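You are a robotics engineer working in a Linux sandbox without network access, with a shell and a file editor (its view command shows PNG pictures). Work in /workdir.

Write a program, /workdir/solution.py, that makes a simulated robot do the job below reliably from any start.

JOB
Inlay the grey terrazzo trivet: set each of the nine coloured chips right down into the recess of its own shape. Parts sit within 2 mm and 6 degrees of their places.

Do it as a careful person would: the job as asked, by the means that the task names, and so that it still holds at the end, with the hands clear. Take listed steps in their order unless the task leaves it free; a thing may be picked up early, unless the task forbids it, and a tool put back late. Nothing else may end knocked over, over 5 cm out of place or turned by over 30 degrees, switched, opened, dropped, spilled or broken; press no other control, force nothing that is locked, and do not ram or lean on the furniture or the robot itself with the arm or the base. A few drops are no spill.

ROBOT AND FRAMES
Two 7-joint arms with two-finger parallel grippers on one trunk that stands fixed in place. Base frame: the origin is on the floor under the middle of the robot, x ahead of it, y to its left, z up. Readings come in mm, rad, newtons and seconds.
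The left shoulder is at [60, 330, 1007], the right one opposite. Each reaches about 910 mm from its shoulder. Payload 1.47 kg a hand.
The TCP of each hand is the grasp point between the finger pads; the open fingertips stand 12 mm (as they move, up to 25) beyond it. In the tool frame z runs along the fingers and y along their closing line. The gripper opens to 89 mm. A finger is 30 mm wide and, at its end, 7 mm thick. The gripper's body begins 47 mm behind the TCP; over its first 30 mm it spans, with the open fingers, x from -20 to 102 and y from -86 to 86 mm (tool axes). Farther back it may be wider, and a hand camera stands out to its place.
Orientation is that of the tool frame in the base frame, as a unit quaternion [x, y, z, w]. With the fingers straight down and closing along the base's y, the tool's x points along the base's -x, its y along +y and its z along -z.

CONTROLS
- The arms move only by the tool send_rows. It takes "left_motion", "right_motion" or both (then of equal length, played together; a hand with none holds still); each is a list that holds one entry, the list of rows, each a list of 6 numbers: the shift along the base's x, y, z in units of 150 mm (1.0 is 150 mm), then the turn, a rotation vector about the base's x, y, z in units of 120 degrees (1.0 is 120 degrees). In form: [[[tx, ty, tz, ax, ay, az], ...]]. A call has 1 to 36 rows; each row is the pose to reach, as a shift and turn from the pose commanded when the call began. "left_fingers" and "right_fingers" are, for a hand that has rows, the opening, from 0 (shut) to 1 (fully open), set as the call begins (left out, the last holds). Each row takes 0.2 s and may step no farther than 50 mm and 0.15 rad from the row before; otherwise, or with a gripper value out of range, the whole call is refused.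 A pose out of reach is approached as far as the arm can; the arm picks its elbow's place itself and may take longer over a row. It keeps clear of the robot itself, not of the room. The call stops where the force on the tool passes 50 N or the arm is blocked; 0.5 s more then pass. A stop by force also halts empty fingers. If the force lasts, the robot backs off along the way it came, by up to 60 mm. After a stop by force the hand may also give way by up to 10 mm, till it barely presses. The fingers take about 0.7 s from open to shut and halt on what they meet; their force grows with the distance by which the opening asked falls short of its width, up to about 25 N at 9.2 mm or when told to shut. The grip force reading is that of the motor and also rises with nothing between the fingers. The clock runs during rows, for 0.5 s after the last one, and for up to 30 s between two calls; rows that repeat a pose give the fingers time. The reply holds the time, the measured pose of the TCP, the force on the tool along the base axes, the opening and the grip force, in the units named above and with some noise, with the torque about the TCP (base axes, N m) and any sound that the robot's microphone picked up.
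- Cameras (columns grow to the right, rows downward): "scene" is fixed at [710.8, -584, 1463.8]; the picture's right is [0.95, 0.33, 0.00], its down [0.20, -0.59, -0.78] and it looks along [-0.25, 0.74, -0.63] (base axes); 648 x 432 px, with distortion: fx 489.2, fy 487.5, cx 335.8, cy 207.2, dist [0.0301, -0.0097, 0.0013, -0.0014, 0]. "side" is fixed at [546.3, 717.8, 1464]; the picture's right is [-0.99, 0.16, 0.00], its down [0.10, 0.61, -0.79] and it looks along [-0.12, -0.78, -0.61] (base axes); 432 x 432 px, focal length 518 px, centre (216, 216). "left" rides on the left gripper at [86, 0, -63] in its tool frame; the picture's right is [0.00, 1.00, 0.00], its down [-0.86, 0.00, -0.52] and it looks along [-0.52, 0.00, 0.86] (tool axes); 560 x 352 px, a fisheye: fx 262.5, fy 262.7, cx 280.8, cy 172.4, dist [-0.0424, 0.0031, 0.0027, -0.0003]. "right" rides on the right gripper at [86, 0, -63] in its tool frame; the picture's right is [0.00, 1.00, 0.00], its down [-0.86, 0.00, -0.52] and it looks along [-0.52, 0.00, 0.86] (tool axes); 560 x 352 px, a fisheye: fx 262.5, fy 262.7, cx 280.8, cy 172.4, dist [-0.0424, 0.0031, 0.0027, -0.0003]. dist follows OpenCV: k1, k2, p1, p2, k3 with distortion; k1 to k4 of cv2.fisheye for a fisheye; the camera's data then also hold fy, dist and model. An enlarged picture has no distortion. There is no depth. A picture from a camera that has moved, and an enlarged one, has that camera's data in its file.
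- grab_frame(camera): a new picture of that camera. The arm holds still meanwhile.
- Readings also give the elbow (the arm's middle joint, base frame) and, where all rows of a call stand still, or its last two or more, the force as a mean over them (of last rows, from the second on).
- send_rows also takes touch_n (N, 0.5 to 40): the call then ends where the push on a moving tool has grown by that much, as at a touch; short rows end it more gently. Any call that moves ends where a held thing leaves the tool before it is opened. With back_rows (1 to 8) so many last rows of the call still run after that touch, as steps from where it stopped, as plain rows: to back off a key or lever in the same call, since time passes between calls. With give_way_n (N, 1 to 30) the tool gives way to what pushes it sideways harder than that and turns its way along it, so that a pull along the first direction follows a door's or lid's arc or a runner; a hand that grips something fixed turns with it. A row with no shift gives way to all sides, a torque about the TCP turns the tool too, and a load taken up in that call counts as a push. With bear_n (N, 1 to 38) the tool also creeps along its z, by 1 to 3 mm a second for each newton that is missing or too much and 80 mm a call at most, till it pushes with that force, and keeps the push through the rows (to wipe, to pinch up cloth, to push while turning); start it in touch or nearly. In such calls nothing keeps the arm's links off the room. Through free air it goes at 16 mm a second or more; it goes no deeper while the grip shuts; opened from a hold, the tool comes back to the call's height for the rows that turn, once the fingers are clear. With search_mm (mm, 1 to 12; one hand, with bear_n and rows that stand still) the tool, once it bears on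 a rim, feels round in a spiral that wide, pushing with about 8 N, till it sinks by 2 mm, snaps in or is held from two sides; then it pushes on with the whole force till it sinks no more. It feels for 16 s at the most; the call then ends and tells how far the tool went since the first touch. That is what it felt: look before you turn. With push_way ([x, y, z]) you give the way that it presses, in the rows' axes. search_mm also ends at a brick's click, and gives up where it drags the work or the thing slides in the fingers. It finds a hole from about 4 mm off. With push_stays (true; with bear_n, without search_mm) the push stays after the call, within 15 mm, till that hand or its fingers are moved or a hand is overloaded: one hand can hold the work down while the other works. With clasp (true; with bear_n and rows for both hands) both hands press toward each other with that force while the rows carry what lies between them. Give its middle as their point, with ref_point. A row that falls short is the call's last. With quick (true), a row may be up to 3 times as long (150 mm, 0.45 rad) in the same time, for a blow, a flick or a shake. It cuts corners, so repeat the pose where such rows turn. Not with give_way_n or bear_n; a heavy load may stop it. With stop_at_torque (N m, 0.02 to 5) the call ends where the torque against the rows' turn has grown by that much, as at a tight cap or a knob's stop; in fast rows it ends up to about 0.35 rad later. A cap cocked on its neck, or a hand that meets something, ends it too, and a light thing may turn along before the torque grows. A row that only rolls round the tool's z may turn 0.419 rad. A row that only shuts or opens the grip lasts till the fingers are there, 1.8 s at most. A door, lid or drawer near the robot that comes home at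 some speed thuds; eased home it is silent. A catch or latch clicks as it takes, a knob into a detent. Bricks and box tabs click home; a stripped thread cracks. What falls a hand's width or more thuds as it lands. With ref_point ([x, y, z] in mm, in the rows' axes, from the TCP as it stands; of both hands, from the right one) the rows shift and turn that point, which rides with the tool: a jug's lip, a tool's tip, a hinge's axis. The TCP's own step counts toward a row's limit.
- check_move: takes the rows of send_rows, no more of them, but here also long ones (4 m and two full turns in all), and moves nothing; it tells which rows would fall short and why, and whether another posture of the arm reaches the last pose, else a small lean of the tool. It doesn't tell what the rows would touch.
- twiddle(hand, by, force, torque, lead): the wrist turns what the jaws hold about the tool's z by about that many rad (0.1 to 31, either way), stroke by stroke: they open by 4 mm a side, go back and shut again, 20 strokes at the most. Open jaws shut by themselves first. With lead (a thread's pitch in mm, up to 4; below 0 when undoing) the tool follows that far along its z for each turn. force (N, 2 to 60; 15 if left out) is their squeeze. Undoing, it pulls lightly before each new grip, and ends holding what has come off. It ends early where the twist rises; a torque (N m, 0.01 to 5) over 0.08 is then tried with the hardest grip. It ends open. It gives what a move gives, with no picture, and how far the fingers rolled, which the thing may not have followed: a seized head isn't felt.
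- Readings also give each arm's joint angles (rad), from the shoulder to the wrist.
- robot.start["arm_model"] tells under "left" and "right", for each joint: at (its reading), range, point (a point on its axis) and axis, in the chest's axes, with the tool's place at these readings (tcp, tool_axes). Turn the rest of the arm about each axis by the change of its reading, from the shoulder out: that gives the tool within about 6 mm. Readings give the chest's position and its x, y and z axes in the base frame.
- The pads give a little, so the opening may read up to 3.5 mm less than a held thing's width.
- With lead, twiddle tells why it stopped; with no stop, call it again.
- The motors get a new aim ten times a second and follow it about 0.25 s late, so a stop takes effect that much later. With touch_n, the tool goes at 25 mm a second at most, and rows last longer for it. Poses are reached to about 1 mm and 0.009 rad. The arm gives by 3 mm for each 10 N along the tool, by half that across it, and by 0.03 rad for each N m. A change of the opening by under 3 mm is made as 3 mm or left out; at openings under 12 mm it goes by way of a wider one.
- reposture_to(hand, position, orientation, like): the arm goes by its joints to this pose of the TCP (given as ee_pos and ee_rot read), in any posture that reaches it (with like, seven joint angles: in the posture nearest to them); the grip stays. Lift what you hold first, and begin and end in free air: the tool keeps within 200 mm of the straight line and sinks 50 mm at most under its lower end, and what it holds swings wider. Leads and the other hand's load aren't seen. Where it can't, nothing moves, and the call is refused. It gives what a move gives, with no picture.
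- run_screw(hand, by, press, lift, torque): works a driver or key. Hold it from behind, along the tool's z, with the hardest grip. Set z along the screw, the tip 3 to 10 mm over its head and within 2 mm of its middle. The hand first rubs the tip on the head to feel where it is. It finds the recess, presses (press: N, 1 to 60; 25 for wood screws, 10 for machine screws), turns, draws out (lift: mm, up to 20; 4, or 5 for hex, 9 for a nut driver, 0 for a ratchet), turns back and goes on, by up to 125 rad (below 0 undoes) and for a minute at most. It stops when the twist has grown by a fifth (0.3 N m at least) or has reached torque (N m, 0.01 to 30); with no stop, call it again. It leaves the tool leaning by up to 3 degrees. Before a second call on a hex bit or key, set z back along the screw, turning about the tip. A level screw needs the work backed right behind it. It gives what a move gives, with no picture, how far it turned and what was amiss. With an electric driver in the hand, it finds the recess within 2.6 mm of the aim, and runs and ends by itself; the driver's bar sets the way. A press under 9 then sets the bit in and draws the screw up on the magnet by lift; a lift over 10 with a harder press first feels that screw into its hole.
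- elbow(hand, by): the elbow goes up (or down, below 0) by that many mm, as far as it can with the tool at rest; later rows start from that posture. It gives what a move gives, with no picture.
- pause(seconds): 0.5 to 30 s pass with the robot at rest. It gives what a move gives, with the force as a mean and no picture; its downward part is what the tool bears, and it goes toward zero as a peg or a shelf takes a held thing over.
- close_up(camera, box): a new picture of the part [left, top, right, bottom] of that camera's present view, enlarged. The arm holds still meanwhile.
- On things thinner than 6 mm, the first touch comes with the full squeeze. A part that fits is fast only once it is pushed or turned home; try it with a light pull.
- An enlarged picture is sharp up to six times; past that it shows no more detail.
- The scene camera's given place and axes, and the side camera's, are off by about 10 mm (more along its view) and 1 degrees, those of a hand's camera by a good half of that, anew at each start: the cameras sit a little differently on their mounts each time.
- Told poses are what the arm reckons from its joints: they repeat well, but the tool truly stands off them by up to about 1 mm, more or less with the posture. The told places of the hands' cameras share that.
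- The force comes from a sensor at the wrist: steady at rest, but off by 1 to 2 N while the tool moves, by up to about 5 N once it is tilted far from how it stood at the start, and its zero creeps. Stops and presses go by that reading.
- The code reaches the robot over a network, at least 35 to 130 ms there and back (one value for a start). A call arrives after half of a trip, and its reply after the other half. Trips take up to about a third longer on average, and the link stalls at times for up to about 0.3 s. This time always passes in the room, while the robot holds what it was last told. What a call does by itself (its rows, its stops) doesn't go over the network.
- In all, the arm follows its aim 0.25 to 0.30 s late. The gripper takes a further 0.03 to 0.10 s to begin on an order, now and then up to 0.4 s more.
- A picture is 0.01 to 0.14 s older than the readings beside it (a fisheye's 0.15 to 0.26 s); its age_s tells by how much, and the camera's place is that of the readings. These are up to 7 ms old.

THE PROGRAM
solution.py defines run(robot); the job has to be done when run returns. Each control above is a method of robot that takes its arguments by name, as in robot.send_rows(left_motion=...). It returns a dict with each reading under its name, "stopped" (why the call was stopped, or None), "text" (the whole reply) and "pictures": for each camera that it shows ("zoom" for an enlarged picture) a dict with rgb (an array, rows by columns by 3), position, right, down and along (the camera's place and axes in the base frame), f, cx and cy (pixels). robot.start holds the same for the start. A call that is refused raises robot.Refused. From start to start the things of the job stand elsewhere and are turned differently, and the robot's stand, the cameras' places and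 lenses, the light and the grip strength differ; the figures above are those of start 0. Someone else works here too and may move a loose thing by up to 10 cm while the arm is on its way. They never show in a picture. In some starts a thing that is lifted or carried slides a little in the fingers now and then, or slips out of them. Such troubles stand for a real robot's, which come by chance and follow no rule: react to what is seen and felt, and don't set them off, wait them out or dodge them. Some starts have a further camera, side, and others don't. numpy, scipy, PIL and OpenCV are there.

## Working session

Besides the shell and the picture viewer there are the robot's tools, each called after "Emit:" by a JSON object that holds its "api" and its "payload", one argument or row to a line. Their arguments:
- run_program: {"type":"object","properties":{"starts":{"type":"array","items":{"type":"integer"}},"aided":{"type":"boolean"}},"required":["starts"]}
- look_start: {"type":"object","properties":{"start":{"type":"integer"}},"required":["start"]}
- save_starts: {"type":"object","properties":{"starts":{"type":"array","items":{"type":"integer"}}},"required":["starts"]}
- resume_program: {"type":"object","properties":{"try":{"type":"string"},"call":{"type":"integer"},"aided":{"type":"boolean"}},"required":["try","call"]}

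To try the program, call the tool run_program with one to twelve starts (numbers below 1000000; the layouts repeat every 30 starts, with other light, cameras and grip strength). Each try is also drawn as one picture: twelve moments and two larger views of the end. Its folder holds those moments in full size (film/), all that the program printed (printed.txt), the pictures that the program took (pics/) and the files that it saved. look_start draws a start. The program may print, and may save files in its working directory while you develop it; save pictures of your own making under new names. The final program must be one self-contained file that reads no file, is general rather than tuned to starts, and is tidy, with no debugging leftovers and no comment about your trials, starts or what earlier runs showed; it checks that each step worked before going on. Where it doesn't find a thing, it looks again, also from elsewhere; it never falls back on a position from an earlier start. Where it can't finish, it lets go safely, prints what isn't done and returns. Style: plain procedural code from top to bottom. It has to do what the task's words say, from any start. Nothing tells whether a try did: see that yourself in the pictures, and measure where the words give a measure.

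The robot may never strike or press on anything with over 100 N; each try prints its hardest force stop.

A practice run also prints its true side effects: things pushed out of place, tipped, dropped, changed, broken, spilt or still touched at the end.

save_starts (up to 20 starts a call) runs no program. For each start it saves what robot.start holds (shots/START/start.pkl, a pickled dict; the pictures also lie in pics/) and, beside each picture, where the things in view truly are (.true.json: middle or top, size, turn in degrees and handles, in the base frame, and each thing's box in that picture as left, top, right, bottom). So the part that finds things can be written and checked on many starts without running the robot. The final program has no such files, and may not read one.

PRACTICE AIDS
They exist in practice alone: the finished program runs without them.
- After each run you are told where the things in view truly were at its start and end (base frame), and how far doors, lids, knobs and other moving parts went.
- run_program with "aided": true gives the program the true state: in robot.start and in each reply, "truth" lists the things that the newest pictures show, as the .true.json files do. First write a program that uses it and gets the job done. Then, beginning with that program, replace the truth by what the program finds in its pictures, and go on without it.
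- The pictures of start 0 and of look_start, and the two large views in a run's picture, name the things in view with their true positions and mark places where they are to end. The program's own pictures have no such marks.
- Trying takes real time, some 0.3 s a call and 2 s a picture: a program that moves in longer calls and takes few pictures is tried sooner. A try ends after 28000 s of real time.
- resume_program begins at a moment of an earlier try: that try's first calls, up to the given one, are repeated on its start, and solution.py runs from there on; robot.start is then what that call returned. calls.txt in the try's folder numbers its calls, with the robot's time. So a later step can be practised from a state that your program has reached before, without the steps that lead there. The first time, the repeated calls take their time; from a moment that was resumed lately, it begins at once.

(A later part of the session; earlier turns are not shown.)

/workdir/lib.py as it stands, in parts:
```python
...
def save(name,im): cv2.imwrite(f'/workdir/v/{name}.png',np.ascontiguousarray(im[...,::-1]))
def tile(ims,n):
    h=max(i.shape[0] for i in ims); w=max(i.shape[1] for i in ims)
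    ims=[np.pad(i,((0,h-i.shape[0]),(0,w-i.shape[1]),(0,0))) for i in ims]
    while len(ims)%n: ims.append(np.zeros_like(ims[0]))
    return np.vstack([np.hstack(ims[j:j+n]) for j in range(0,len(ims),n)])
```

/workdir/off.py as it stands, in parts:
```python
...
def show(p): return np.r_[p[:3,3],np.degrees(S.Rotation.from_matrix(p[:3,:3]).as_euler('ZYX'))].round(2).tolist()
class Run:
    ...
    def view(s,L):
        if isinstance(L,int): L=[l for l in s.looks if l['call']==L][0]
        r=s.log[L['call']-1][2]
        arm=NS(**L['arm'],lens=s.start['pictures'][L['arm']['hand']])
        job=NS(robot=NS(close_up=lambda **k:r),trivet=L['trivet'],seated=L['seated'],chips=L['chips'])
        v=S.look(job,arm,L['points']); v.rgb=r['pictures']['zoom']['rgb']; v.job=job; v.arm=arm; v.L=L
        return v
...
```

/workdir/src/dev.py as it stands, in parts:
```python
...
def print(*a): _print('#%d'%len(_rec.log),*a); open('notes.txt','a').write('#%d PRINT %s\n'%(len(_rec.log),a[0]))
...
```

Emit:
{"api": "run_program", "payload": {
  "starts": [4,5,32,9],
  "aided": true
}}

```text
start 4: the program ran to its end; ended at 2265 s after 1179 calls; force stops 0; side effects: none; picture: runs/013_start4/film.png
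truly, at the start (base frame, mm): grey terrazzo trivet middle [600.0, -64.0, 857.0], turned -97.0 degrees; red chip middle [519.0, -214.0, 858.0], turned -155.0 degrees; yellow chip middle [565.0, 99.0, 858.0], turned -64.0 degrees; teal chip middle [535.0, 235.0, 858.0], turned -27.0 degrees; purple chip middle [617.0, -313.0, 858.0], turned 51.0 degrees; orange chip middle [716.0, -249.0, 858.0], turned -52.0 degrees; green chip middle [498.0, 151.0, 858.0], turned -1.0 degrees; blue chip middle [529.0, -299.0, 858.0], turned -66.0 degrees; pink chip middle [627.0, 143.0, 858.0], turned 95.0 degrees; black chip middle [612.0, -219.0, 858.0], turned -104.0 degrees
truly, at the end (base frame, mm): grey terrazzo trivet middle [600.0, -64.0, 857.0], turned -97.0 degrees; red chip middle [670.0, -6.0, 866.0], turned -77.0 degrees; yellow chip middle [664.0, -69.0, 866.0], turned 18.0 degrees; teal chip middle [654.0, -132.0, 866.0], turned -136.0 degrees; purple chip middle [607.0, -4.0, 866.0], turned -32.0 degrees; orange chip middle [600.0, -66.0, 866.0], turned -111.0 degrees; green chip middle [593.0, -125.0, 866.0], turned -46.0 degrees; blue chip middle [548.0, 4.0, 866.0], turned 63.0 degrees; pink chip middle [542.0, -53.0, 866.0], turned 103.0 degrees; black chip middle [531.0, -117.0, 866.0], turned 3.0 degrees
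truly, parts that move: spray bottle trigger turns from 0 (shut) to 20 (open) degrees: -0 at the start, -0 to -0 on the way, -0 at the end
3 STUDY pink [653.81, 126.7, 865.38] [659.53, 131.15, 862.04, 112.62, -64.74, 90.05] 4 0.02 0.46 0.92 492.0
#680 STOP stopped in row 3 (left hand): the held thing left the tool; the commanded pose is now the measured one []
#680 Looking again: the pink chip slipped out of the fingers.
#700 STUDY pink [651.81, 130.7, 865.38] [658.59, 132.26, 862.12, 112.12, -64.75, 90.64] 4 0.27 0.57 0.99 526.0
#707 STOP stopped in row 3 (left hand): the held thing left the tool; the commanded pose is now the measured one []
#707 Looking again: the pink chip slipped out of the fingers.
#728 STUDY pink [651.81, 130.7, 865.38] [658.17, 133.18, 861.9, 112.85, -64.64, 89.84] 4 0.11 0.31 0.98 524.0
#736 CHAOS yellow [642.42, -120.04, 862.86] 38.68 7.78
#740 Looking again: the yellow chip slipped out of the fingers.
#761 STUDY yellow [717.81, -86.3, 865.38] [716.41, -86.18, 849.95, -152.71, -1.47, 179.54] 1 1.54 0.57 0.83 386.0
#768 STUDY pink [651.81, 130.7, 865.38] [658.23, 133.32, 861.66, 112.33, -64.51, 90.51] 4 0.3 0.11 0.99 528.0
#790 STUDY pink [557.21, 151.52, 865.38] [557.61, 151.32, 865.98, 137.71, -0.33, 0.56] 0 0.66 0.6 0.93 438.0
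#815 STUDY yellow [620.52, 144.77, 865.38] [620.46, 145.36, 849.35, -152.98, -0.4, 179.46] 1 0.68 -0.03 0.97 456.0
#817 Looking again: the yellow chip is not where it was.
#837 STUDY yellow [607.81, 200.7, 865.38] [605.24, 195.7, 849.31, -152.51, 0.29, -179.95] 1 0.3 -0.07 1.0 472.0
#844 STUDY pink [547.81, 150.7, 865.38] [557.34, 151.33, 865.84, 137.77, 0.2, 0.35] 0 0.4 0.47 0.92 432.0
#871 STUDY yellow [620.52, 144.77, 865.38] [620.96, 144.52, 849.26, 41.8, -0.11, 179.75] 1 0.28 -0.11 1.0 464.0
#891 STUDY yellow [620.52, 144.77, 865.38] [624.49, 143.03, 866.92, 71.5, 0.18, 90.22] 5 0.28 0.58 0.89 404.0
#914 STUDY yellow [620.52, 144.77, 865.38] [619.74, 144.69, 865.98, 72.79, 1.22, 1.44] 0 1.89 0.61 0.92 430.0
#960 CHAOS green [629.74, -119.52, 862.86] 41.11 16.47
#965 Looking again: the green chip slipped out of the fingers.
#985 STUDY green [669.81, -100.3, 864.86] [670.54, -104.75, 875.29, -161.56, 0.11, -87.47] 4 2.54 14.07 0.64 314.0
#1008 STUDY green [557.21, 151.52, 865.38] [559.8, 143.7, 861.86, -161.83, 0.12, -89.76] 4 0.27 0.45 0.98 480.0
#1031 STUDY green [557.21, 151.52, 865.38] [555.0, 151.9, 866.08, -107.66, 0.61, -3.7] 0 3.75 -0.14 0.74 340.0
#1052 STUDY green [557.21, 151.52, 865.38] [557.4, 151.4, 865.99, -107.5, 0.01, -2.45] 0 2.45 0.62 0.92 422.0
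#1179 All nine chips are set in.
calls 1179 cpu 221 wall 3099 clock 2265.4

start 5: the program ran to its end; ended at 976 s after 487 calls; force stops 0; side effects: none; picture: runs/013_start5/film.png
truly, at the start (base frame, mm): grey terrazzo trivet middle [640.0, 35.0, 857.0], turned -88.0 degrees; red chip middle [594.0, -116.0, 858.0], turned -7.0 degrees; yellow chip middle [683.0, 200.0, 858.0], turned -176.0 degrees; teal chip middle [621.0, 302.0, 858.0], turned -69.0 degrees; purple chip middle [688.0, -199.0, 858.0], turned 89.0 degrees; orange chip middle [774.0, -148.0, 858.0], turned -78.0 degrees; green chip middle [624.0, 187.0, 858.0], turned -90.0 degrees; blue chip middle [631.0, -203.0, 858.0], turned -98.0 degrees; pink chip middle [733.0, 284.0, 858.0], turned -131.0 degrees; black chip middle [687.0, -107.0, 858.0], turned 89.0 degrees
truly, at the end (base frame, mm): grey terrazzo trivet middle [640.0, 35.0, 857.0], turned -88.0 degrees; red chip middle [702.0, 102.0, 866.0], turned -68.0 degrees; yellow chip middle [704.0, 39.0, 866.0], turned 27.0 degrees; teal chip middle [703.0, -23.0, 866.0], turned -128.0 degrees; purple chip middle [637.0, 95.0, 866.0], turned -24.0 degrees; orange chip middle [640.0, 33.0, 866.0], turned -104.0 degrees; green chip middle [642.0, -27.0, 866.0], turned -38.0 degrees; blue chip middle [579.0, 94.0, 866.0], turned 72.0 degrees; pink chip middle [581.0, 37.0, 866.0], turned 112.0 degrees; black chip middle [580.0, -28.0, 866.0], turned 11.0 degrees
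truly, parts that move: spray bottle trigger turns from 0 (shut) to 20 (open) degrees: -0 at the start, -0 to -0 on the way, -0 at the end
#44 CHAOS red [671.98, 103.66, 863.77] 42.79 16.97
#48 Looking again: the red chip slipped out of the fingers.
#68 STUDY red [712.1, 121.63, 865.77] [717.11, 127.75, 877.93, -100.8, 0.07, -90.16] 4 0.17 14.18 0.88 428.0
#91 STUDY red [633.63, -134.61, 867.41] [641.58, -134.14, 865.58, -86.3, 2.18, -90.08] 4 2.18 0.18 0.89 418.0
#111 STUDY red [601.3, -118.78, 867.41] [602.31, -118.83, 867.43, -67.5, 2.54, 1.22] 0 2.82 0.03 0.83 400.0
#120 CHAOS black [645.67, -42.8, 865.41] 41.24 8.16
#124 Looking again: the black chip slipped out of the fingers.
#144 STUDY red [598.1, -114.37, 867.41] [602.19, -118.42, 867.32, -67.74, 1.61, -1.17] 0 1.99 -0.09 0.79 370.0
#151 STUDY black [660.1, -42.37, 867.41] [664.21, -26.86, 881.39, 23.8, 1.47, 5.28] 0 5.48 12.82 0.62 282.0
#172 STUDY black [665.95, -150.44, 867.41] [665.2, -150.81, 867.43, 23.73, 0.56, 4.08] 0 4.11 -0.86 0.93 420.0
#192 STUDY black [665.95, -150.44, 867.41] [666.97, -151.09, 867.25, 23.16, 0.61, 4.21] 0 4.25 -1.07 0.91 414.0
#216 STUDY black [665.95, -150.44, 867.41] [666.0, -150.46, 867.34, 23.53, 0.88, 3.53] 0 3.64 -0.86 0.95 436.0
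#236 STUDY black [665.95, -150.44, 867.41] [665.8, -151.0, 867.48, 22.88, 0.26, 3.27] 0 3.28 0.09 0.97 444.0
#242 CHAOS blue [723.5, -151.55, 851.41] 51.77 3.47
#246 Looking again: the blue chip slipped out of the fingers.
#267 STUDY red [598.1, -114.37, 867.41] [602.44, -118.25, 867.54, -68.09, 3.34, -3.58] 0 4.89 -1.17 0.86 426.0
#274 STUDY blue [738.1, -158.37, 867.41] [743.93, -159.11, 876.11, 11.7, -33.83, 0.5] 0 33.83 -0.16 0.68 354.0
#281 STUDY black [666.1, -158.37, 867.41] [665.88, -151.05, 867.23, 22.99, -0.01, 2.12] 0 2.12 -0.18 0.92 424.0
#301 STUDY blue [723.5, -151.55, 867.41] [724.57, -151.63, 867.62, 13.97, -0.16, 2.58] 0 2.59 0.21 0.81 398.0
#325 STUDY red [601.3, -118.78, 867.41] [601.59, -119.06, 867.31, -68.13, 2.9, -0.77] 0 3.0 -0.09 0.76 354.0
#394 TAMP orange -0.38 0.0
#487 All nine chips are set in.
calls 487 cpu 67 wall 1307 clock 975.7

start 32: the program ran to its end; ended at 838 s after 428 calls; force stops 0; side effects: none; picture: runs/013_start32/film.png
truly, at the start (base frame, mm): grey terrazzo trivet middle [614.0, -53.0, 857.0], turned -91.0 degrees; red chip middle [533.0, -199.0, 858.0], turned -23.0 degrees; yellow chip middle [634.0, 117.0, 858.0], turned 140.0 degrees; teal chip middle [592.0, 198.0, 858.0], turned 90.0 degrees; purple chip middle [629.0, -327.0, 858.0], turned 51.0 degrees; orange chip middle [717.0, -270.0, 858.0], turned 60.0 degrees; green chip middle [544.0, 140.0, 858.0], turned -100.0 degrees; blue chip middle [535.0, -309.0, 858.0], turned -161.0 degrees; pink chip middle [669.0, 211.0, 858.0], turned 178.0 degrees; black chip middle [643.0, -217.0, 858.0], turned -78.0 degrees
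truly, at the end (base frame, mm): grey terrazzo trivet middle [614.0, -53.0, 857.0], turned -91.0 degrees; red chip middle [678.0, 11.0, 866.0], turned -71.0 degrees; yellow chip middle [677.0, -52.0, 866.0], turned 24.0 degrees; teal chip middle [674.0, -115.0, 866.0], turned 49.0 degrees; purple chip middle [615.0, 7.0, 866.0], turned -25.0 degrees; orange chip middle [614.0, -55.0, 866.0], turned -105.0 degrees; green chip middle [613.0, -114.0, 866.0], turned -41.0 degrees; blue chip middle [556.0, 8.0, 866.0], turned 69.0 degrees; pink chip middle [555.0, -48.0, 866.0], turned 109.0 degrees; black chip middle [551.0, -113.0, 866.0], turned 9.0 degrees
truly, parts that move: stirrer power key slides from 0 (shut) to 2 (open) mm: -0 at the start, -0 to -0 on the way, -0 at the end
#55 STUDY orange [719.49, -266.44, 865.9] [716.88, -269.86, 865.64, 60.12, -0.39, 0.28] 0 0.48 -0.26 0.98 484.0
#61 CHAOS black [608.13, -104.86, 863.9] 46.33 13.39
#65 Looking again: the black chip slipped out of the fingers.
#85 STUDY orange [717.49, -268.44, 865.9] [716.9, -269.76, 866.25, 60.06, 0.5, 0.24] 0 0.55 0.35 0.97 474.0
#92 STUDY black [639.49, -98.44, 865.9] [636.64, -96.68, 880.03, 36.95, -2.15, -4.45] 0 4.94 12.66 0.76 368.0
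#113 STUDY black [603.93, -258.24, 865.9] [604.1, -258.27, 866.06, 36.75, -0.13, 0.18] 0 0.22 0.16 0.97 442.0
#119 CHAOS blue [613.66, -83.6, 863.9] 33.9 19.3
#123 Looking again: the blue chip slipped out of the fingers.
#146 STUDY orange [719.49, -266.44, 865.9] [716.81, -269.91, 865.35, 60.07, 0.98, -0.21] 0 1.0 -0.55 0.97 474.0
#153 STUDY blue [647.49, -81.44, 865.9] [637.31, -73.84, 880.19, 176.69, 0.14, -0.92] 0 0.93 14.29 0.94 462.0
#160 STUDY black [601.49, -266.44, 865.9] [603.97, -258.27, 866.34, 36.63, -0.14, -1.5] 0 1.5 0.44 0.89 402.0
#182 CHAOS purple [634.52, -68.19, 863.9] 43.16 22.88
#186 Looking again: the purple chip slipped out of the fingers.
#205 STUDY purple [667.49, -47.44, 866.29] [676.82, -46.07, 877.53, 147.38, -0.77, 89.17] 6 1.13 8.13 0.79 396.0
#214 STUDY orange [713.49, -270.44, 865.9] [716.87, -270.14, 866.12, 60.1, 0.06, -0.45] 0 0.45 0.22 0.96 472.0
#221 STUDY black [601.49, -264.44, 865.9] [604.1, -258.35, 866.02, 36.75, -0.16, 0.61] 0 0.64 0.12 0.97 440.0
#240 STOP None ['right hand out of reach, approached as far as the arm can: row 8 (row 8: joint 6, 7 at its end (1 is at the shoulder); short by 4.0 mm and 0.07 rad)']
#240 Looking again: the right hand was stopped on its way.
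#242 STOP None ['right hand out of reach, approached as far as the arm can: row 1 (row 1: joint 6, 7 at its end (1 is at the shoulder); short by 12.0 mm and 0.0 rad)']
#264 STUDY purple [541.49, -314.44, 865.9] [542.89, -305.65, 866.17, 93.51, 1.11, -0.07] 0 1.11 0.27 1.0 472.0
#271 STUDY orange [713.49, -270.44, 865.9] [716.93, -270.42, 865.77, 60.0, -0.84, 0.95] 0 1.27 -0.13 0.89 442.0
#278 STUDY black [601.49, -266.44, 865.9] [603.89, -258.24, 866.28, 36.82, -0.21, -1.0] 0 1.02 0.38 0.94 426.0
#428 All nine chips are set in.
calls 428 cpu 69 wall 1195 clock 837.8

start 9: the program ran to its end; ended at 1185 s after 607 calls; force stops 0; side effects: none; picture: runs/013_start9/film.png
truly, at the start (base frame, mm): grey terrazzo trivet middle [606.0, 13.0, 857.0], turned -91.0 degrees; red chip middle [575.0, -144.0, 858.0], turned 36.0 degrees; yellow chip middle [613.0, 172.0, 858.0], turned 177.0 degrees; teal chip middle [643.0, 284.0, 858.0], turned 7.0 degrees; purple chip middle [616.0, -233.0, 858.0], turned -166.0 degrees; orange chip middle [717.0, -169.0, 858.0], turned -170.0 degrees; green chip middle [519.0, 178.0, 858.0], turned -1.0 degrees; blue chip middle [520.0, -212.0, 858.0], turned 158.0 degrees; pink chip middle [703.0, 220.0, 858.0], turned -179.0 degrees; black chip middle [651.0, -122.0, 858.0], turned 167.0 degrees
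truly, at the end (base frame, mm): grey terrazzo trivet middle [607.0, 13.0, 857.0], turned -91.0 degrees; red chip middle [671.0, 78.0, 866.0], turned -71.0 degrees; yellow chip middle [671.0, 14.0, 866.0], turned 24.0 degrees; teal chip middle [666.0, -48.0, 866.0], turned -130.0 degrees; purple chip middle [607.0, 73.0, 866.0], turned -26.0 degrees; orange chip middle [606.0, 12.0, 866.0], turned -106.0 degrees; green chip middle [606.0, -48.0, 866.0], turned -40.0 degrees; blue chip middle [549.0, 75.0, 866.0], turned 69.0 degrees; pink chip middle [547.0, 18.0, 866.0], turned 109.0 degrees; black chip middle [544.0, -47.0, 866.0], turned 9.0 degrees
#45 CHAOS yellow [619.28, 209.54, 850.09] 39.95 24.6
#49 Looking again: the yellow chip slipped out of the fingers.
#70 STUDY yellow [692.93, 154.52, 866.09] [698.54, 151.65, 849.96, -64.6, 1.94, -177.23] 1 3.38 -0.15 0.87 406.0
#90 STUDY yellow [619.28, 209.54, 866.09] [618.93, 209.85, 849.74, -169.76, 0.1, 178.0] 1 2.0 -0.35 0.97 456.0
#113 STUDY yellow [619.28, 209.54, 866.09] [623.63, 209.24, 864.84, -102.67, 43.37, -90.66] 2 0.53 -0.66 0.82 404.0
#135 STUDY yellow [619.28, 209.54, 866.09] [619.06, 209.81, 865.79, -60.94, 3.31, 1.17] 0 3.51 -1.42 0.78 364.0
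#154 STUDY yellow [619.28, 209.54, 866.09] [619.43, 209.58, 866.24, -61.52, 2.64, 2.0] 0 3.31 0.17 0.79 370.0
#159 Looking again: the yellow chip is not where it was.
#180 STUDY yellow [596.93, 270.52, 866.09] [594.46, 262.3, 866.27, -62.29, 4.77, -0.84] 0 4.84 -1.46 0.76 352.0
#204 STUDY yellow [619.28, 209.54, 866.09] [620.03, 209.52, 865.75, -63.16, 4.33, 1.74] 0 4.67 -1.87 0.73 346.0
#222 STUDY yellow [619.28, 209.54, 866.09] [619.14, 208.76, 865.52, -62.42, 2.45, 3.13] 0 3.97 -2.04 0.78 362.0
#244 STUDY yellow [619.28, 209.54, 866.09] [619.5, 208.56, 865.74, -63.12, 2.85, 0.97] 0 3.01 -0.33 0.78 362.0
#266 CHAOS pink [619.83, 54.38, 864.09] 43.21 17.09
#270 Looking again: the pink chip slipped out of the fingers.
#292 STUDY pink [640.93, 53.52, 866.23] [639.58, 59.94, 877.42, -139.15, 56.74, 91.61] 6 0.89 13.28 0.65 344.0
#315 STUDY pink [619.28, 209.54, 866.09] [615.01, 215.21, 863.24, -141.08, 57.36, 89.68] 6 0.56 -0.91 0.77 404.0
#339 STUDY pink [619.28, 209.54, 866.09] [617.37, 210.41, 866.03, 20.35, -1.14, 3.63] 0 3.8 -1.23 0.79 370.0
#357 STUDY pink [619.28, 209.54, 866.09] [618.81, 209.52, 865.79, 20.53, -0.42, 1.63] 0 1.68 -0.3 0.89 420.0
#383 CHAOS red [619.28, 209.54, 850.09] 37.6 10.89
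#387 Looking again: the red chip slipped out of the fingers.
#408 STUDY red [676.93, 168.52, 866.09] [679.26, 176.58, 865.8, 143.56, 1.21, 89.73] 2 1.24 1.68 0.73 382.0
#431 STUDY red [619.28, 209.54, 866.09] [617.9, 210.38, 866.9, 77.95, -3.44, 2.9] 0 4.5 -1.17 0.82 376.0
#450 STUDY red [619.28, 209.54, 866.09] [619.8, 208.49, 866.77, 78.7, -3.95, 1.3] 0 4.16 -1.13 0.85 394.0
#473 STUDY red [619.28, 209.54, 866.09] [619.08, 208.87, 866.7, 78.74, 0.64, 0.71] 0 0.95 0.62 0.82 382.0
#607 All nine chips are set in.
calls 607 cpu 80 wall 1593 clock 1185.2
```

```bash
cd /workdir; grep -v -E "lower|search|cork|trivet" runs/013_start4/notes.txt | cut -c1-170 | head -150
```

```text
#5 reposture right [-0.35, -0.38, -0.01, 2.04, -0.0, 1.48, -0.52]
#19 cal [-1.65, 2.58, 11.22, -0.01, 0.0, -0.02] [599.3, -64.29, 862.86, -6.23, 0.0, 0.0]
#23 reposture right [-0.35, -0.38, -0.01, 2.05, -0.0, 1.48, -0.52]
#36 cal [-4.56, 5.46, 0.11, 0.0, -0.0, -0.0] [599.81, -64.3, 863.38, -6.85, 0.0, 0.0]
#38 pink left True 2.1 [95.14, -0.0] [541.78, -52.7, 873.38, 103.15, 0.0, 0.0]
#40  hover [0.08, -0.03, 0.0, 0.02, 0.01, -0.0] 1.0 168.0
#44  grip 0.1 [0.0, -0.34, 0.0, -0.06, 0.0, -0.0] 1.0 88.0 -0.06
#44 CHAOS pink [592.0, 150.36, 849.38] 44.56 0.7
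#48 PRINT Looking again: the pink chip slipped out of the fingers.
#59 reposture left [-0.35, -0.38, -0.02, 2.05, -0.0, 1.48, -0.52]
#68 STUDY pink [671.81, 104.7, 865.38] [676.67, 110.78, 862.11, 114.32, -64.68, 89.73] 4 0.12 0.51 0.92 490.0
#68 pink left False 22.93 [-155.93, 0.0] [623.97, 143.63, 868.99, 133.79, -24.24, 12.27]
#70  hover [-0.01, 0.01, -0.13, -0.01, 0.09, 0.26] 1.0 168.0
#74  grip -0.81 [-0.04, 0.07, -0.08, -0.02, -0.28, -0.59] 0.98 84.0 -0.1
#75 STOP stopped in row 3 (left hand): the held thing left the tool; the commanded pose is now the measured one []
#75 PRINT Looking again: the pink chip slipped out of the fingers.
#95 STUDY pink [671.81, 104.7, 865.38] [676.35, 111.29, 861.74, 112.96, -64.57, 90.86] 4 0.4 0.21 0.99 530.0
#95 pink left False 22.93 [-156.27, 0.0] [623.97, 143.63, 868.99, 133.79, -24.24, 12.27]
#97  hover [0.14, -0.3, 0.34, -0.01, 0.11, 0.29] 1.0 168.0
#101  grip -0.51 [-0.14, 0.3, -0.78, -0.02, -0.19, -0.4] 0.93 82.0 -0.1
#102 STOP stopped in row 3 (left hand): the held thing left the tool; the commanded pose is now the measured one []
#102 PRINT Looking again: the pink chip slipped out of the fingers.
#114 reposture left [-0.35, -0.38, -0.01, 2.05, -0.0, 1.48, -0.52]
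#123 STUDY pink [669.81, 106.7, 865.38] [675.44, 111.86, 862.02, 114.14, -64.47, 90.06] 4 0.26 0.44 0.99 526.0
#123 pink left False 22.93 [-155.8, 0.0] [623.97, 143.63, 868.99, 133.79, -24.24, 12.27]
#125  hover [-0.02, 0.04, -0.23, -0.01, 0.07, 0.2] 1.0 168.0
#129  grip -0.81 [0.06, -0.13, -0.04, -0.02, -0.17, -0.36] 0.93 80.0 -0.07
#130 STOP stopped in row 3 (left hand): the held thing left the tool; the commanded pose is now the measured one []
#130 PRINT Looking again: the pink chip slipped out of the fingers.
#150 STUDY pink [669.81, 106.7, 865.38] [674.86, 113.11, 862.44, 114.14, -64.73, 90.27] 4 0.12 0.87 1.0 532.0
#150 pink left False 22.93 [-155.62, 0.0] [623.97, 143.63, 868.99, 133.79, -24.24, 12.27]
#152  hover [-0.14, 0.3, -0.14, -0.02, 0.01, 0.08] 1.0 168.0
#156  grip -0.81 [0.04, -0.11, 0.07, -0.02, -0.31, -0.65] 0.98 84.0 -0.12
#157 STOP stopped in row 3 (left hand): the held thing left the tool; the commanded pose is now the measured one []
#157 PRINT Looking again: the pink chip slipped out of the fingers.
#169 reposture left [-0.35, -0.38, -0.01, 2.05, -0.0, 1.48, -0.52]
#178 STUDY pink [667.81, 110.7, 865.38] [674.24, 113.8, 862.06, 114.15, -64.68, 90.26] 4 0.12 0.49 0.99 526.0
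#178 pink left False 22.93 [-155.61, 0.0] [623.97, 143.63, 868.99, 133.79, -24.24, 12.27]
#180  hover [0.11, -0.24, 0.01, -0.01, 0.05, 0.15] 1.0 168.0
#184  grip -2.71 [0.13, -0.3, 0.08, -0.01, -0.18, -0.37] 1.0 82.0 -0.14
#185 STOP stopped in row 3 (left hand): the held thing left the tool; the commanded pose is now the measured one []
#185 PRINT Looking again: the pink chip slipped out of the fingers.
#205 STUDY pink [667.81, 110.7, 865.38] [673.87, 115.5, 862.16, 113.98, -64.16, 90.46] 4 0.59 0.6 0.95 508.0
#205 pink left False 22.93 [-155.6, 0.0] [623.97, 143.63, 868.99, 133.79, -24.24, 12.27]
#207  hover [-0.01, 0.01, -0.18, -0.01, 0.02, 0.11] 1.0 168.0
#211  grip -0.81 [-0.06, 0.12, -0.13, -0.02, -0.2, -0.44] 0.95 82.0 -0.09
#212 STOP stopped in row 3 (left hand): the held thing left the tool; the commanded pose is now the measured one []
#212 PRINT Looking again: the pink chip slipped out of the fingers.
#224 reposture left [-0.35, -0.38, -0.01, 2.05, -0.0, 1.48, -0.52]
#233 STUDY pink [667.81, 110.7, 865.38] [673.04, 115.99, 861.93, 114.05, -64.49, 90.3] 4 0.27 0.36 0.92 492.0
#233 pink left False 22.93 [-155.67, 0.0] [623.97, 143.63, 868.99, 133.79, -24.24, 12.27]
#235  hover [-0.08, 0.17, -0.43, -0.01, 0.05, 0.16] 1.0 168.0
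#239  grip -0.81 [0.13, -0.29, -0.0, -0.02, -0.34, -0.73] 0.86 74.0 -0.06
#240 STOP stopped in row 3 (left hand): the held thing left the tool; the commanded pose is now the measured one []
#240 PRINT Looking again: the pink chip slipped out of the fingers.
#260 STUDY pink [665.81, 112.7, 865.38] [672.05, 116.68, 861.88, 112.81, -64.56, 90.87] 4 0.41 0.35 0.97 518.0
#260 pink left False 22.93 [-156.41, 0.0] [623.97, 143.63, 868.99, 133.79, -24.24, 12.27]
#262  hover [-0.16, 0.34, -0.34, -0.01, 0.02, 0.1] 1.0 168.0
#266  grip -0.81 [0.04, -0.09, 0.09, -0.02, -0.28, -0.59] 1.0 86.0 -0.09
#267 STOP stopped in row 3 (left hand): the held thing left the tool; the commanded pose is now the measured one []
#267 PRINT Looking again: the pink chip slipped out of the fingers.
#279 reposture left [-0.35, -0.38, -0.02, 2.05, -0.0, 1.48, -0.52]
#288 STUDY pink [665.81, 112.7, 865.38] [671.51, 117.14, 862.22, 113.48, -64.61, 89.97] 4 0.12 0.63 0.99 526.0
#288 pink left False 22.93 [-156.55, 0.0] [623.97, 143.63, 868.99, 133.79, -24.24, 12.27]
#290  hover [0.18, -0.38, -0.19, -0.02, 0.07, 0.22] 1.0 168.0
#294  grip -0.81 [0.25, -0.54, -0.19, -0.02, -0.33, -0.7] 1.0 88.0 -0.1
#295 STOP stopped in row 3 (left hand): the held thing left the tool; the commanded pose is now the measured one []
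#295 PRINT Looking again: the pink chip slipped out of the fingers.
#315 STUDY pink [663.81, 114.7, 865.38] [669.76, 119.28, 861.92, 113.24, -64.57, 90.24] 4 0.18 0.35 0.99 530.0
#315 pink left False 22.93 [-156.54, 0.0] [623.97, 143.63, 868.99, 133.79, -24.24, 12.27]
#317  hover [-0.07, 0.15, -0.28, -0.01, 0.08, 0.24] 1.0 168.0
#321  grip -1.21 [-0.01, 0.01, 0.38, -0.02, -0.29, -0.62] 1.0 84.0 -0.17
#322 STOP stopped in row 3 (left hand): the held thing left the tool; the commanded pose is now the measured one []
#322 PRINT Looking again: the pink chip slipped out of the fingers.
#334 reposture left [-0.34, -0.38, -0.02, 2.05, -0.01, 1.47, -0.52]
#343 STUDY pink [663.81, 114.7, 865.38] [668.93, 119.9, 862.16, 112.78, -64.43, 90.03] 4 0.29 0.58 0.97 520.0
#343 pink left False 22.93 [-157.2, 0.0] [623.97, 143.63, 868.99, 133.79, -24.24, 12.27]
#345  hover [0.03, -0.07, -0.21, -0.01, 0.08, 0.23] 1.0 168.0
#349  grip -1.21 [0.13, -0.29, 0.77, -0.02, -0.17, -0.35] 1.0 84.0 -0.15
#350 STOP stopped in row 3 (left hand): the held thing left the tool; the commanded pose is now the measured one []
#350 PRINT Looking again: the pink chip slipped out of the fingers.
#370 STUDY pink [661.81, 118.7, 865.38] [668.53, 121.13, 861.96, 112.21, -64.77, 90.83] 4 0.36 0.42 0.97 516.0
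#370 pink left False 22.93 [-157.04, 0.0] [623.97, 143.63, 868.99, 133.79, -24.24, 12.27]
#372  hover [0.05, -0.1, -0.24, -0.01, -0.04, -0.02] 1.0 168.0
#376  grip -1.21 [0.24, -0.52, 0.12, -0.02, -0.21, -0.44] 1.0 84.0 -0.12
#377 STOP stopped in row 3 (left hand): the held thing left the tool; the commanded pose is now the measured one []
#377 PRINT Looking again: the pink chip slipped out of the fingers.
#389 reposture left [-0.35, -0.38, -0.02, 2.04, -0.0, 1.48, -0.52]
#398 STUDY pink [661.81, 116.7, 865.38] [667.63, 121.78, 861.59, 112.07, -64.64, 90.38] 4 0.18 0.03 0.99 528.0
#398 pink left False 22.93 [-157.59, 0.0] [623.97, 143.63, 868.99, 133.79, -24.24, 12.27]
#400  hover [0.05, -0.1, -0.05, -0.02, 0.1, 0.28] 1.0 168.0
#404  grip -1.21 [0.05, -0.11, 0.14, -0.02, -0.19, -0.4] 1.0 84.0 -0.09
#405 STOP stopped in row 3 (left hand): the held thing left the tool; the commanded pose is now the measured one []
#405 PRINT Looking again: the pink chip slipped out of the fingers.
#425 STUDY pink [659.81, 120.7, 865.38] [666.39, 123.64, 861.76, 112.32, -64.57, 90.31] 4 0.2 0.2 0.99 526.0
#425 pink left False 22.93 [-157.41, 0.0] [623.97, 143.63, 868.99, 133.79, -24.24, 12.27]
#427  hover [-0.07, 0.15, -0.04, -0.01, -0.0, 0.07] 1.0 168.0
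#431  grip -0.51 [-0.02, 0.04, -0.19, -0.02, -0.25, -0.54] 1.0 86.0 -0.11
#432 STOP stopped in row 3 (left hand): the held thing left the tool; the commanded pose is now the measured one []
#432 PRINT Looking again: the pink chip slipped out of the fingers.
#444 reposture left [-0.34, -0.38, -0.02, 2.05, -0.01, 1.48, -0.52]
#453 STUDY pink [659.81, 120.7, 865.38] [666.28, 123.66, 862.42, 113.17, -65.04, 89.18] 4 0.47 0.79 0.91 486.0
#453 pink left False 22.93 [-157.58, 0.0] [623.97, 143.63, 868.99, 133.79, -24.24, 12.27]
#455  hover [-0.03, 0.05, -0.05, -0.01, 0.06, 0.19] 1.0 168.0
#459  grip -0.81 [0.15, -0.34, -0.08, -0.02, -0.28, -0.59] 1.0 84.0 -0.13
#460 STOP stopped in row 3 (left hand): the held thing left the tool; the commanded pose is now the measured one []
#460 PRINT Looking again: the pink chip slipped out of the fingers.
#480 STUDY pink [659.81, 120.7, 865.38] [665.88, 124.69, 862.14, 112.27, -64.83, 90.28] 4 0.16 0.58 0.99 526.0
#480 pink left False 22.93 [-157.47, 0.0] [623.97, 143.63, 868.99, 133.79, -24.24, 12.27]
#482  hover [0.05, -0.11, -0.44, -0.02, 0.04, 0.14] 1.0 168.0
#486  grip -1.21 [0.12, -0.26, -0.25, -0.02, -0.25, -0.52] 1.0 84.0 -0.08
#487 STOP stopped in row 3 (left hand): the held thing left the tool; the commanded pose is now the measured one []
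#487 PRINT Looking again: the pink chip slipped out of the fingers.
#499 reposture left [-0.35, -0.38, -0.02, 2.05, -0.0, 1.48, -0.52]
#508 STUDY pink [657.81, 124.7, 865.38] [664.45, 126.47, 862.15, 112.31, -64.76, 90.43] 4 0.19 0.6 0.93 496.0
#508 pink left False 22.93 [-157.3, 0.0] [623.97, 143.63, 868.99, 133.79, -24.24, 12.27]
#510  hover [-0.07, 0.14, -0.26, -0.01, -0.07, -0.08] 1.0 168.0
#514  grip -0.51 [-0.03, 0.04, 0.37, -0.02, -0.19, -0.41] 1.0 86.0 -0.13
#515 STOP stopped in row 3 (left hand): the held thing left the tool; the commanded pose is now the measured one []
#515 PRINT Looking again: the pink chip slipped out of the fingers.
#535 STUDY pink [657.81, 122.7, 865.38] [663.84, 127.04, 861.95, 111.29, -64.97, 91.48] 4 0.68 0.45 0.87 464.0
#535 pink left False 22.93 [-157.37, 0.0] [623.97, 143.63, 868.99, 133.79, -24.24, 12.27]
#537  hover [0.04, -0.08, -0.07, -0.01, -0.05, -0.04] 1.0 168.0
#541  grip -0.81 [0.08, -0.17, -0.3, -0.02, -0.25, -0.54] 0.95 82.0 -0.04
#542 STOP stopped in row 3 (left hand): the held thing left the tool; the commanded pose is now the measured one []
#542 PRINT Looking again: the pink chip slipped out of the fingers.
#554 reposture left [-0.34, -0.38, -0.02, 2.04, -0.0, 1.48, -0.52]
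#563 STUDY pink [655.81, 126.7, 865.38] [662.96, 128.08, 861.95, 112.28, -64.58, 90.23] 4 0.17 0.38 0.99 526.0
#563 pink left False 22.93 [-157.52, 0.0] [623.97, 143.63, 868.99, 133.79, -24.24, 12.27]
#565  hover [-0.08, 0.16, 0.08, -0.01, 0.07, 0.19] 1.0 168.0
#569  grip -0.81 [0.17, -0.38, -0.32, -0.02, -0.35, -0.74] 0.93 80.0 -0.07
#570 STOP stopped in row 3 (left hand): the held thing left the tool; the commanded pose is now the measured one []
#570 PRINT Looking again: the pink chip slipped out of the fingers.
#590 STUDY pink [655.81, 124.7, 865.38] [661.86, 129.24, 861.52, 112.17, -64.69, 90.97] 4 0.41 -0.01 0.98 524.0
#590 pink left False 22.93 [-156.95, 0.0] [623.97, 143.63, 868.99, 133.79, -24.24, 12.27]
#592  hover [-0.02, 0.04, -0.03, -0.01, -0.02, 0.02] 1.0 168.0
#596  grip -0.81 [-0.03, 0.05, 0.06, -0.01, -0.21, -0.45] 1.0 86.0 -0.13
#597 STOP stopped in row 3 (left hand): the held thing left the tool; the commanded pose is now the measured one []
#597 PRINT Looking again: the pink chip slipped out of the fingers.
#609 reposture left [-0.35, -0.38, -0.01, 2.05, -0.0, 1.48, -0.52]
#618 STUDY pink [653.81, 128.7, 865.38] [660.97, 129.74, 861.63, 112.35, -64.67, 90.28] 4 0.13 0.06 0.99 528.0
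#618 pink left False 22.93 [-157.4, 0.0] [623.97, 143.63, 868.99, 133.79, -24.24, 12.27]
#620  hover [-0.02, 0.04, 0.08, -0.01, 0.08, 0.23] 1.0 168.0
#624  grip -0.11 [-0.15, 0.31, -0.12, -0.02, -0.36, -0.77] 0.91 80.0 -0.09
#625 STOP stopped in row 3 (left hand): the held thing left the tool; the commanded pose is now the measured one []
#625 PRINT Looking again: the pink chip slipped out of the fingers.
#645 STUDY pink [653.81, 126.7, 865.38] [659.9, 130.51, 861.78, 112.43, -64.64, 89.87] 4 0.1 0.19 0.99 528.0
#645 pink left False 22.93 [-157.69, 0.0] [623.97, 143.63, 868.99, 133.79, -24.24, 12.27]
#647  hover [0.07, -0.16, 0.37, -0.01, 0.1, 0.26] 1.0 168.0
#651  grip -0.11 [-0.09, 0.17, -0.33, -0.02, -0.22, -0.47] 0.98 86.0 -0.13
```

View /workdir/runs/013_start4/film.png

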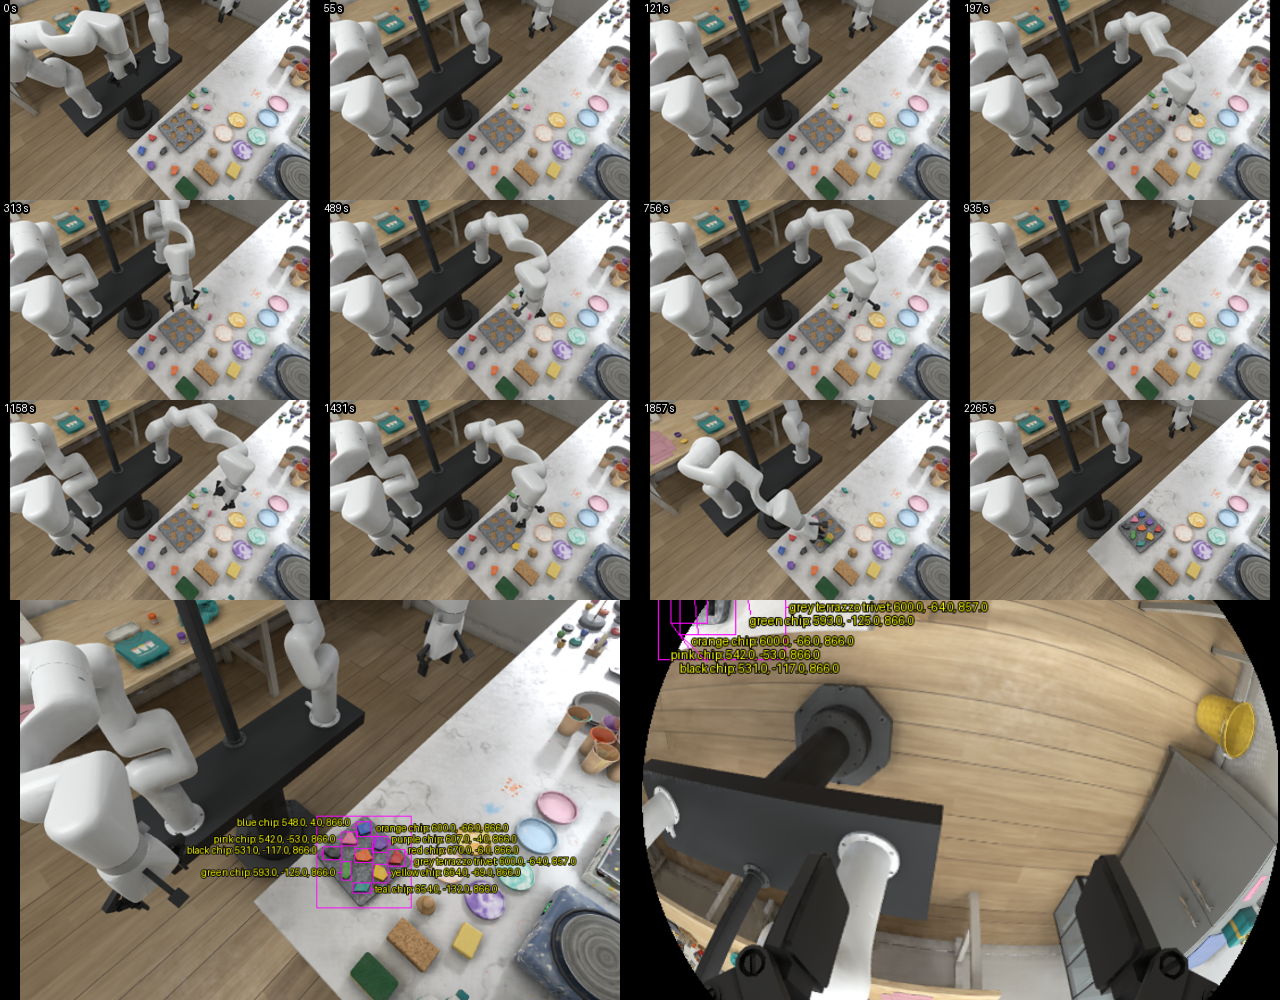

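```bash
cd /workdir; cat > t8.py <<'E'
from off import *
import sys
R=Run(13,4)
for a,b in ((70,76),(769,778)):
  for i in range(a,b):
    n,k,r=R.log[i]
    print(i+1,n,{x:(y if 'motion' not in x else len(y[0])) for x,y in k.items()},r.get('left_ee_pos'),r.get('left_grip_width'),r.get('left_gripper_force'),r.get('left_force'),r.get('stopped'))
ims=[]
for L in R.looks:
    if 68<=L['call']<=75 or 768<=L['call']<=776:
        ims.append(cv2.resize(R.view(L).rgb,(420,420))); print(L['call'],L['by'],L['step'] and (L['step'].grip.width,L['step'].grip.cost,show(L['chips']['pink']@L['step'].grip.tips) if 'pink' in L['chips'] else None))
save('a',tile(ims,3))
E
python3 t8.py; grep -n "def save" -A6 lib.py;  grep -v -E "search|cork|trivet" runs/013_start4/notes.txt | cut -c1-170 | sed -n '/#768/,/#790/p'
```

```text
71 send_rows {'touch_n': 5, 'left_motion': 9} [676.8, 109.3, 899.9] 48.3 0.0 [0.1, 0.0, 0.4] None
72 send_rows {'touch_n': 4, 'left_motion': 8} [677.3, 109.1, 885.1] 48.3 0.1 [0.1, 0.0, 0.0] None
73 send_rows {'left_motion': 5, 'left_fingers': 0.32438890325838665} [677.5, 109.1, 886.6] 35.0 16.4 [0.1, -0.1, 2.7] None
74 close_up {'camera': 'left', 'box': [182, 114, 412, 296]} None None None None None
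75 send_rows {'left_motion': 5} [677.3, 109.5, 912.5] 27.4 0.1 [0.1, 0.1, -0.2] stopped in row 3 (left hand): the held thing left the tool; the commanded pose is now the measured one
76 send_rows {'left_motion': 5, 'left_fingers': 0.42117117117117114} [677.2, 109.5, 912.0] 37.2 0.1 [-0.2, 0.2, -0.4] None
770 close_up {'camera': 'left', 'box': [200, 89, 383, 248]} None None None None None
771 send_rows {'touch_n': 5, 'left_motion': 10} [658.9, 131.1, 894.2] 52.8 0.0 [0.1, 0.0, -0.2] None
772 send_rows {'touch_n': 4, 'left_motion': 8} [658.9, 131.4, 879.8] 52.8 0.0 [-0.1, 0.1, -0.2] None
773 send_rows {'left_motion': 5, 'left_fingers': 0.37852134343950966} [659.0, 131.4, 880.1] 40.3 16.4 [0.2, -0.1, -0.2] None
774 close_up {'camera': 'left', 'box': [180, 122, 417, 304]} None None None None None
775 send_rows {'left_motion': 5} [658.6, 131.5, 913.0] 39.9 15.5 [0.2, -0.2, -0.5] None
776 send_rows {'left_motion': 14} [543.9, 154.5, 910.1] 39.5 14.7 [-0.9, 2.0, 0.9] None
777 send_rows {'touch_n': 5, 'left_motion': 7} [544.9, 153.6, 886.8] 39.5 15.4 [-1.2, 1.7, 1.1] None
778 send_rows {'touch_n': 3, 'left_motion': 15} [545.0, 154.1, 878.0] 39.5 15.1 [-1.2, 1.4, 1.3] stopped in row 13 (left hand): the force on the tool changed by as much as was asked; the commanded pose now lies on the row's line, as far along as the tool got
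68 ['look_from', 'study', 'study'] (np.float64(36.0), np.float64(2.1), None)
70 ['pick', 'do_step', 'do_step'] (np.float64(35.80573460934473), np.float64(49.17007378984619), [677.29, 109.39, 861.38, 24.07, 0.0, 180.0])
74 ['pick', 'do_step', 'do_step'] (np.float64(35.80573460934473), np.float64(49.17007378984619), [677.19, 109.34, 861.37, 24.35, 0.02, 179.99])
768 ['look_from', 'study', 'study'] (np.float64(34.0), np.float64(0.0), None)
770 ['pick', 'do_step', 'do_step'] (np.float64(40.61269529742846), np.float64(47.23691565174374), [658.96, 131.58, 856.38, 22.8, 0.0, 180.0])
774 ['pick', 'do_step', 'do_step'] (np.float64(40.61269529742846), np.float64(47.23691565174374), [658.8, 131.3, 856.38, 22.93, 0.03, 179.98])
30:def save(name,im): cv2.imwrite(f'/workdir/v/{name}.png',np.ascontiguousarray(im[...,::-1]))
31-def tile(ims,n):
32-    h=max(i.shape[0] for i in ims); w=max(i.shape[1] for i in ims)
33-    ims=[np.pad(i,((0,h-i.shape[0]),(0,w-i.shape[1]),(0,0))) for i in ims]
34-    while len(ims)%n: ims.append(np.zeros_like(ims[0]))
35-    return np.vstack([np.hstack(ims[j:j+n]) for j in range(0,len(ims),n)])
#768 STUDY pink [651.81, 130.7, 865.38] [658.23, 133.32, 861.66, 112.33, -64.51, 90.51] 4 0.3 0.11 0.99 528.0
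#768 pink left False 16.33 [-157.2, 0.0] [560.63, 150.3, 868.99, 132.33, -24.24, 12.27]
#770  hover [-0.08, 0.18, -0.26, -0.02, 0.03, 0.13] 1.0 168.0
#771   lower 14 True [12.58, 6.2, 0.05, -0.01, 0.04, -0.24] -0.2
#772   lower 0 True [-0.32, -0.21, 0.17, -0.01, 0.04, -0.24] -0.2
#774  grip -0.31 [-0.01, 0.03, 0.2, 0.01, 0.08, 0.19] 1.0 102.0 -0.17
#777   lower 9 True [3.24, 1.92, 8.59, 0.0, -0.15, 0.07] 1.1
#778   lower -3 False [-0.12, -0.18, 0.8, -0.11, 0.2, 0.11] 1.3
#779   lower -3 False [-0.01, -0.15, 0.58, -0.14, 0.42, 0.14] 2.3
#780   lower -8 False [-0.04, -0.14, 0.71, -0.02, 0.03, 0.15] 2.3
#790 STUDY pink [557.21, 151.52, 865.38] [557.61, 151.32, 865.98, 137.71, -0.33, 0.56] 0 0.66 0.6 0.93 438.0
```

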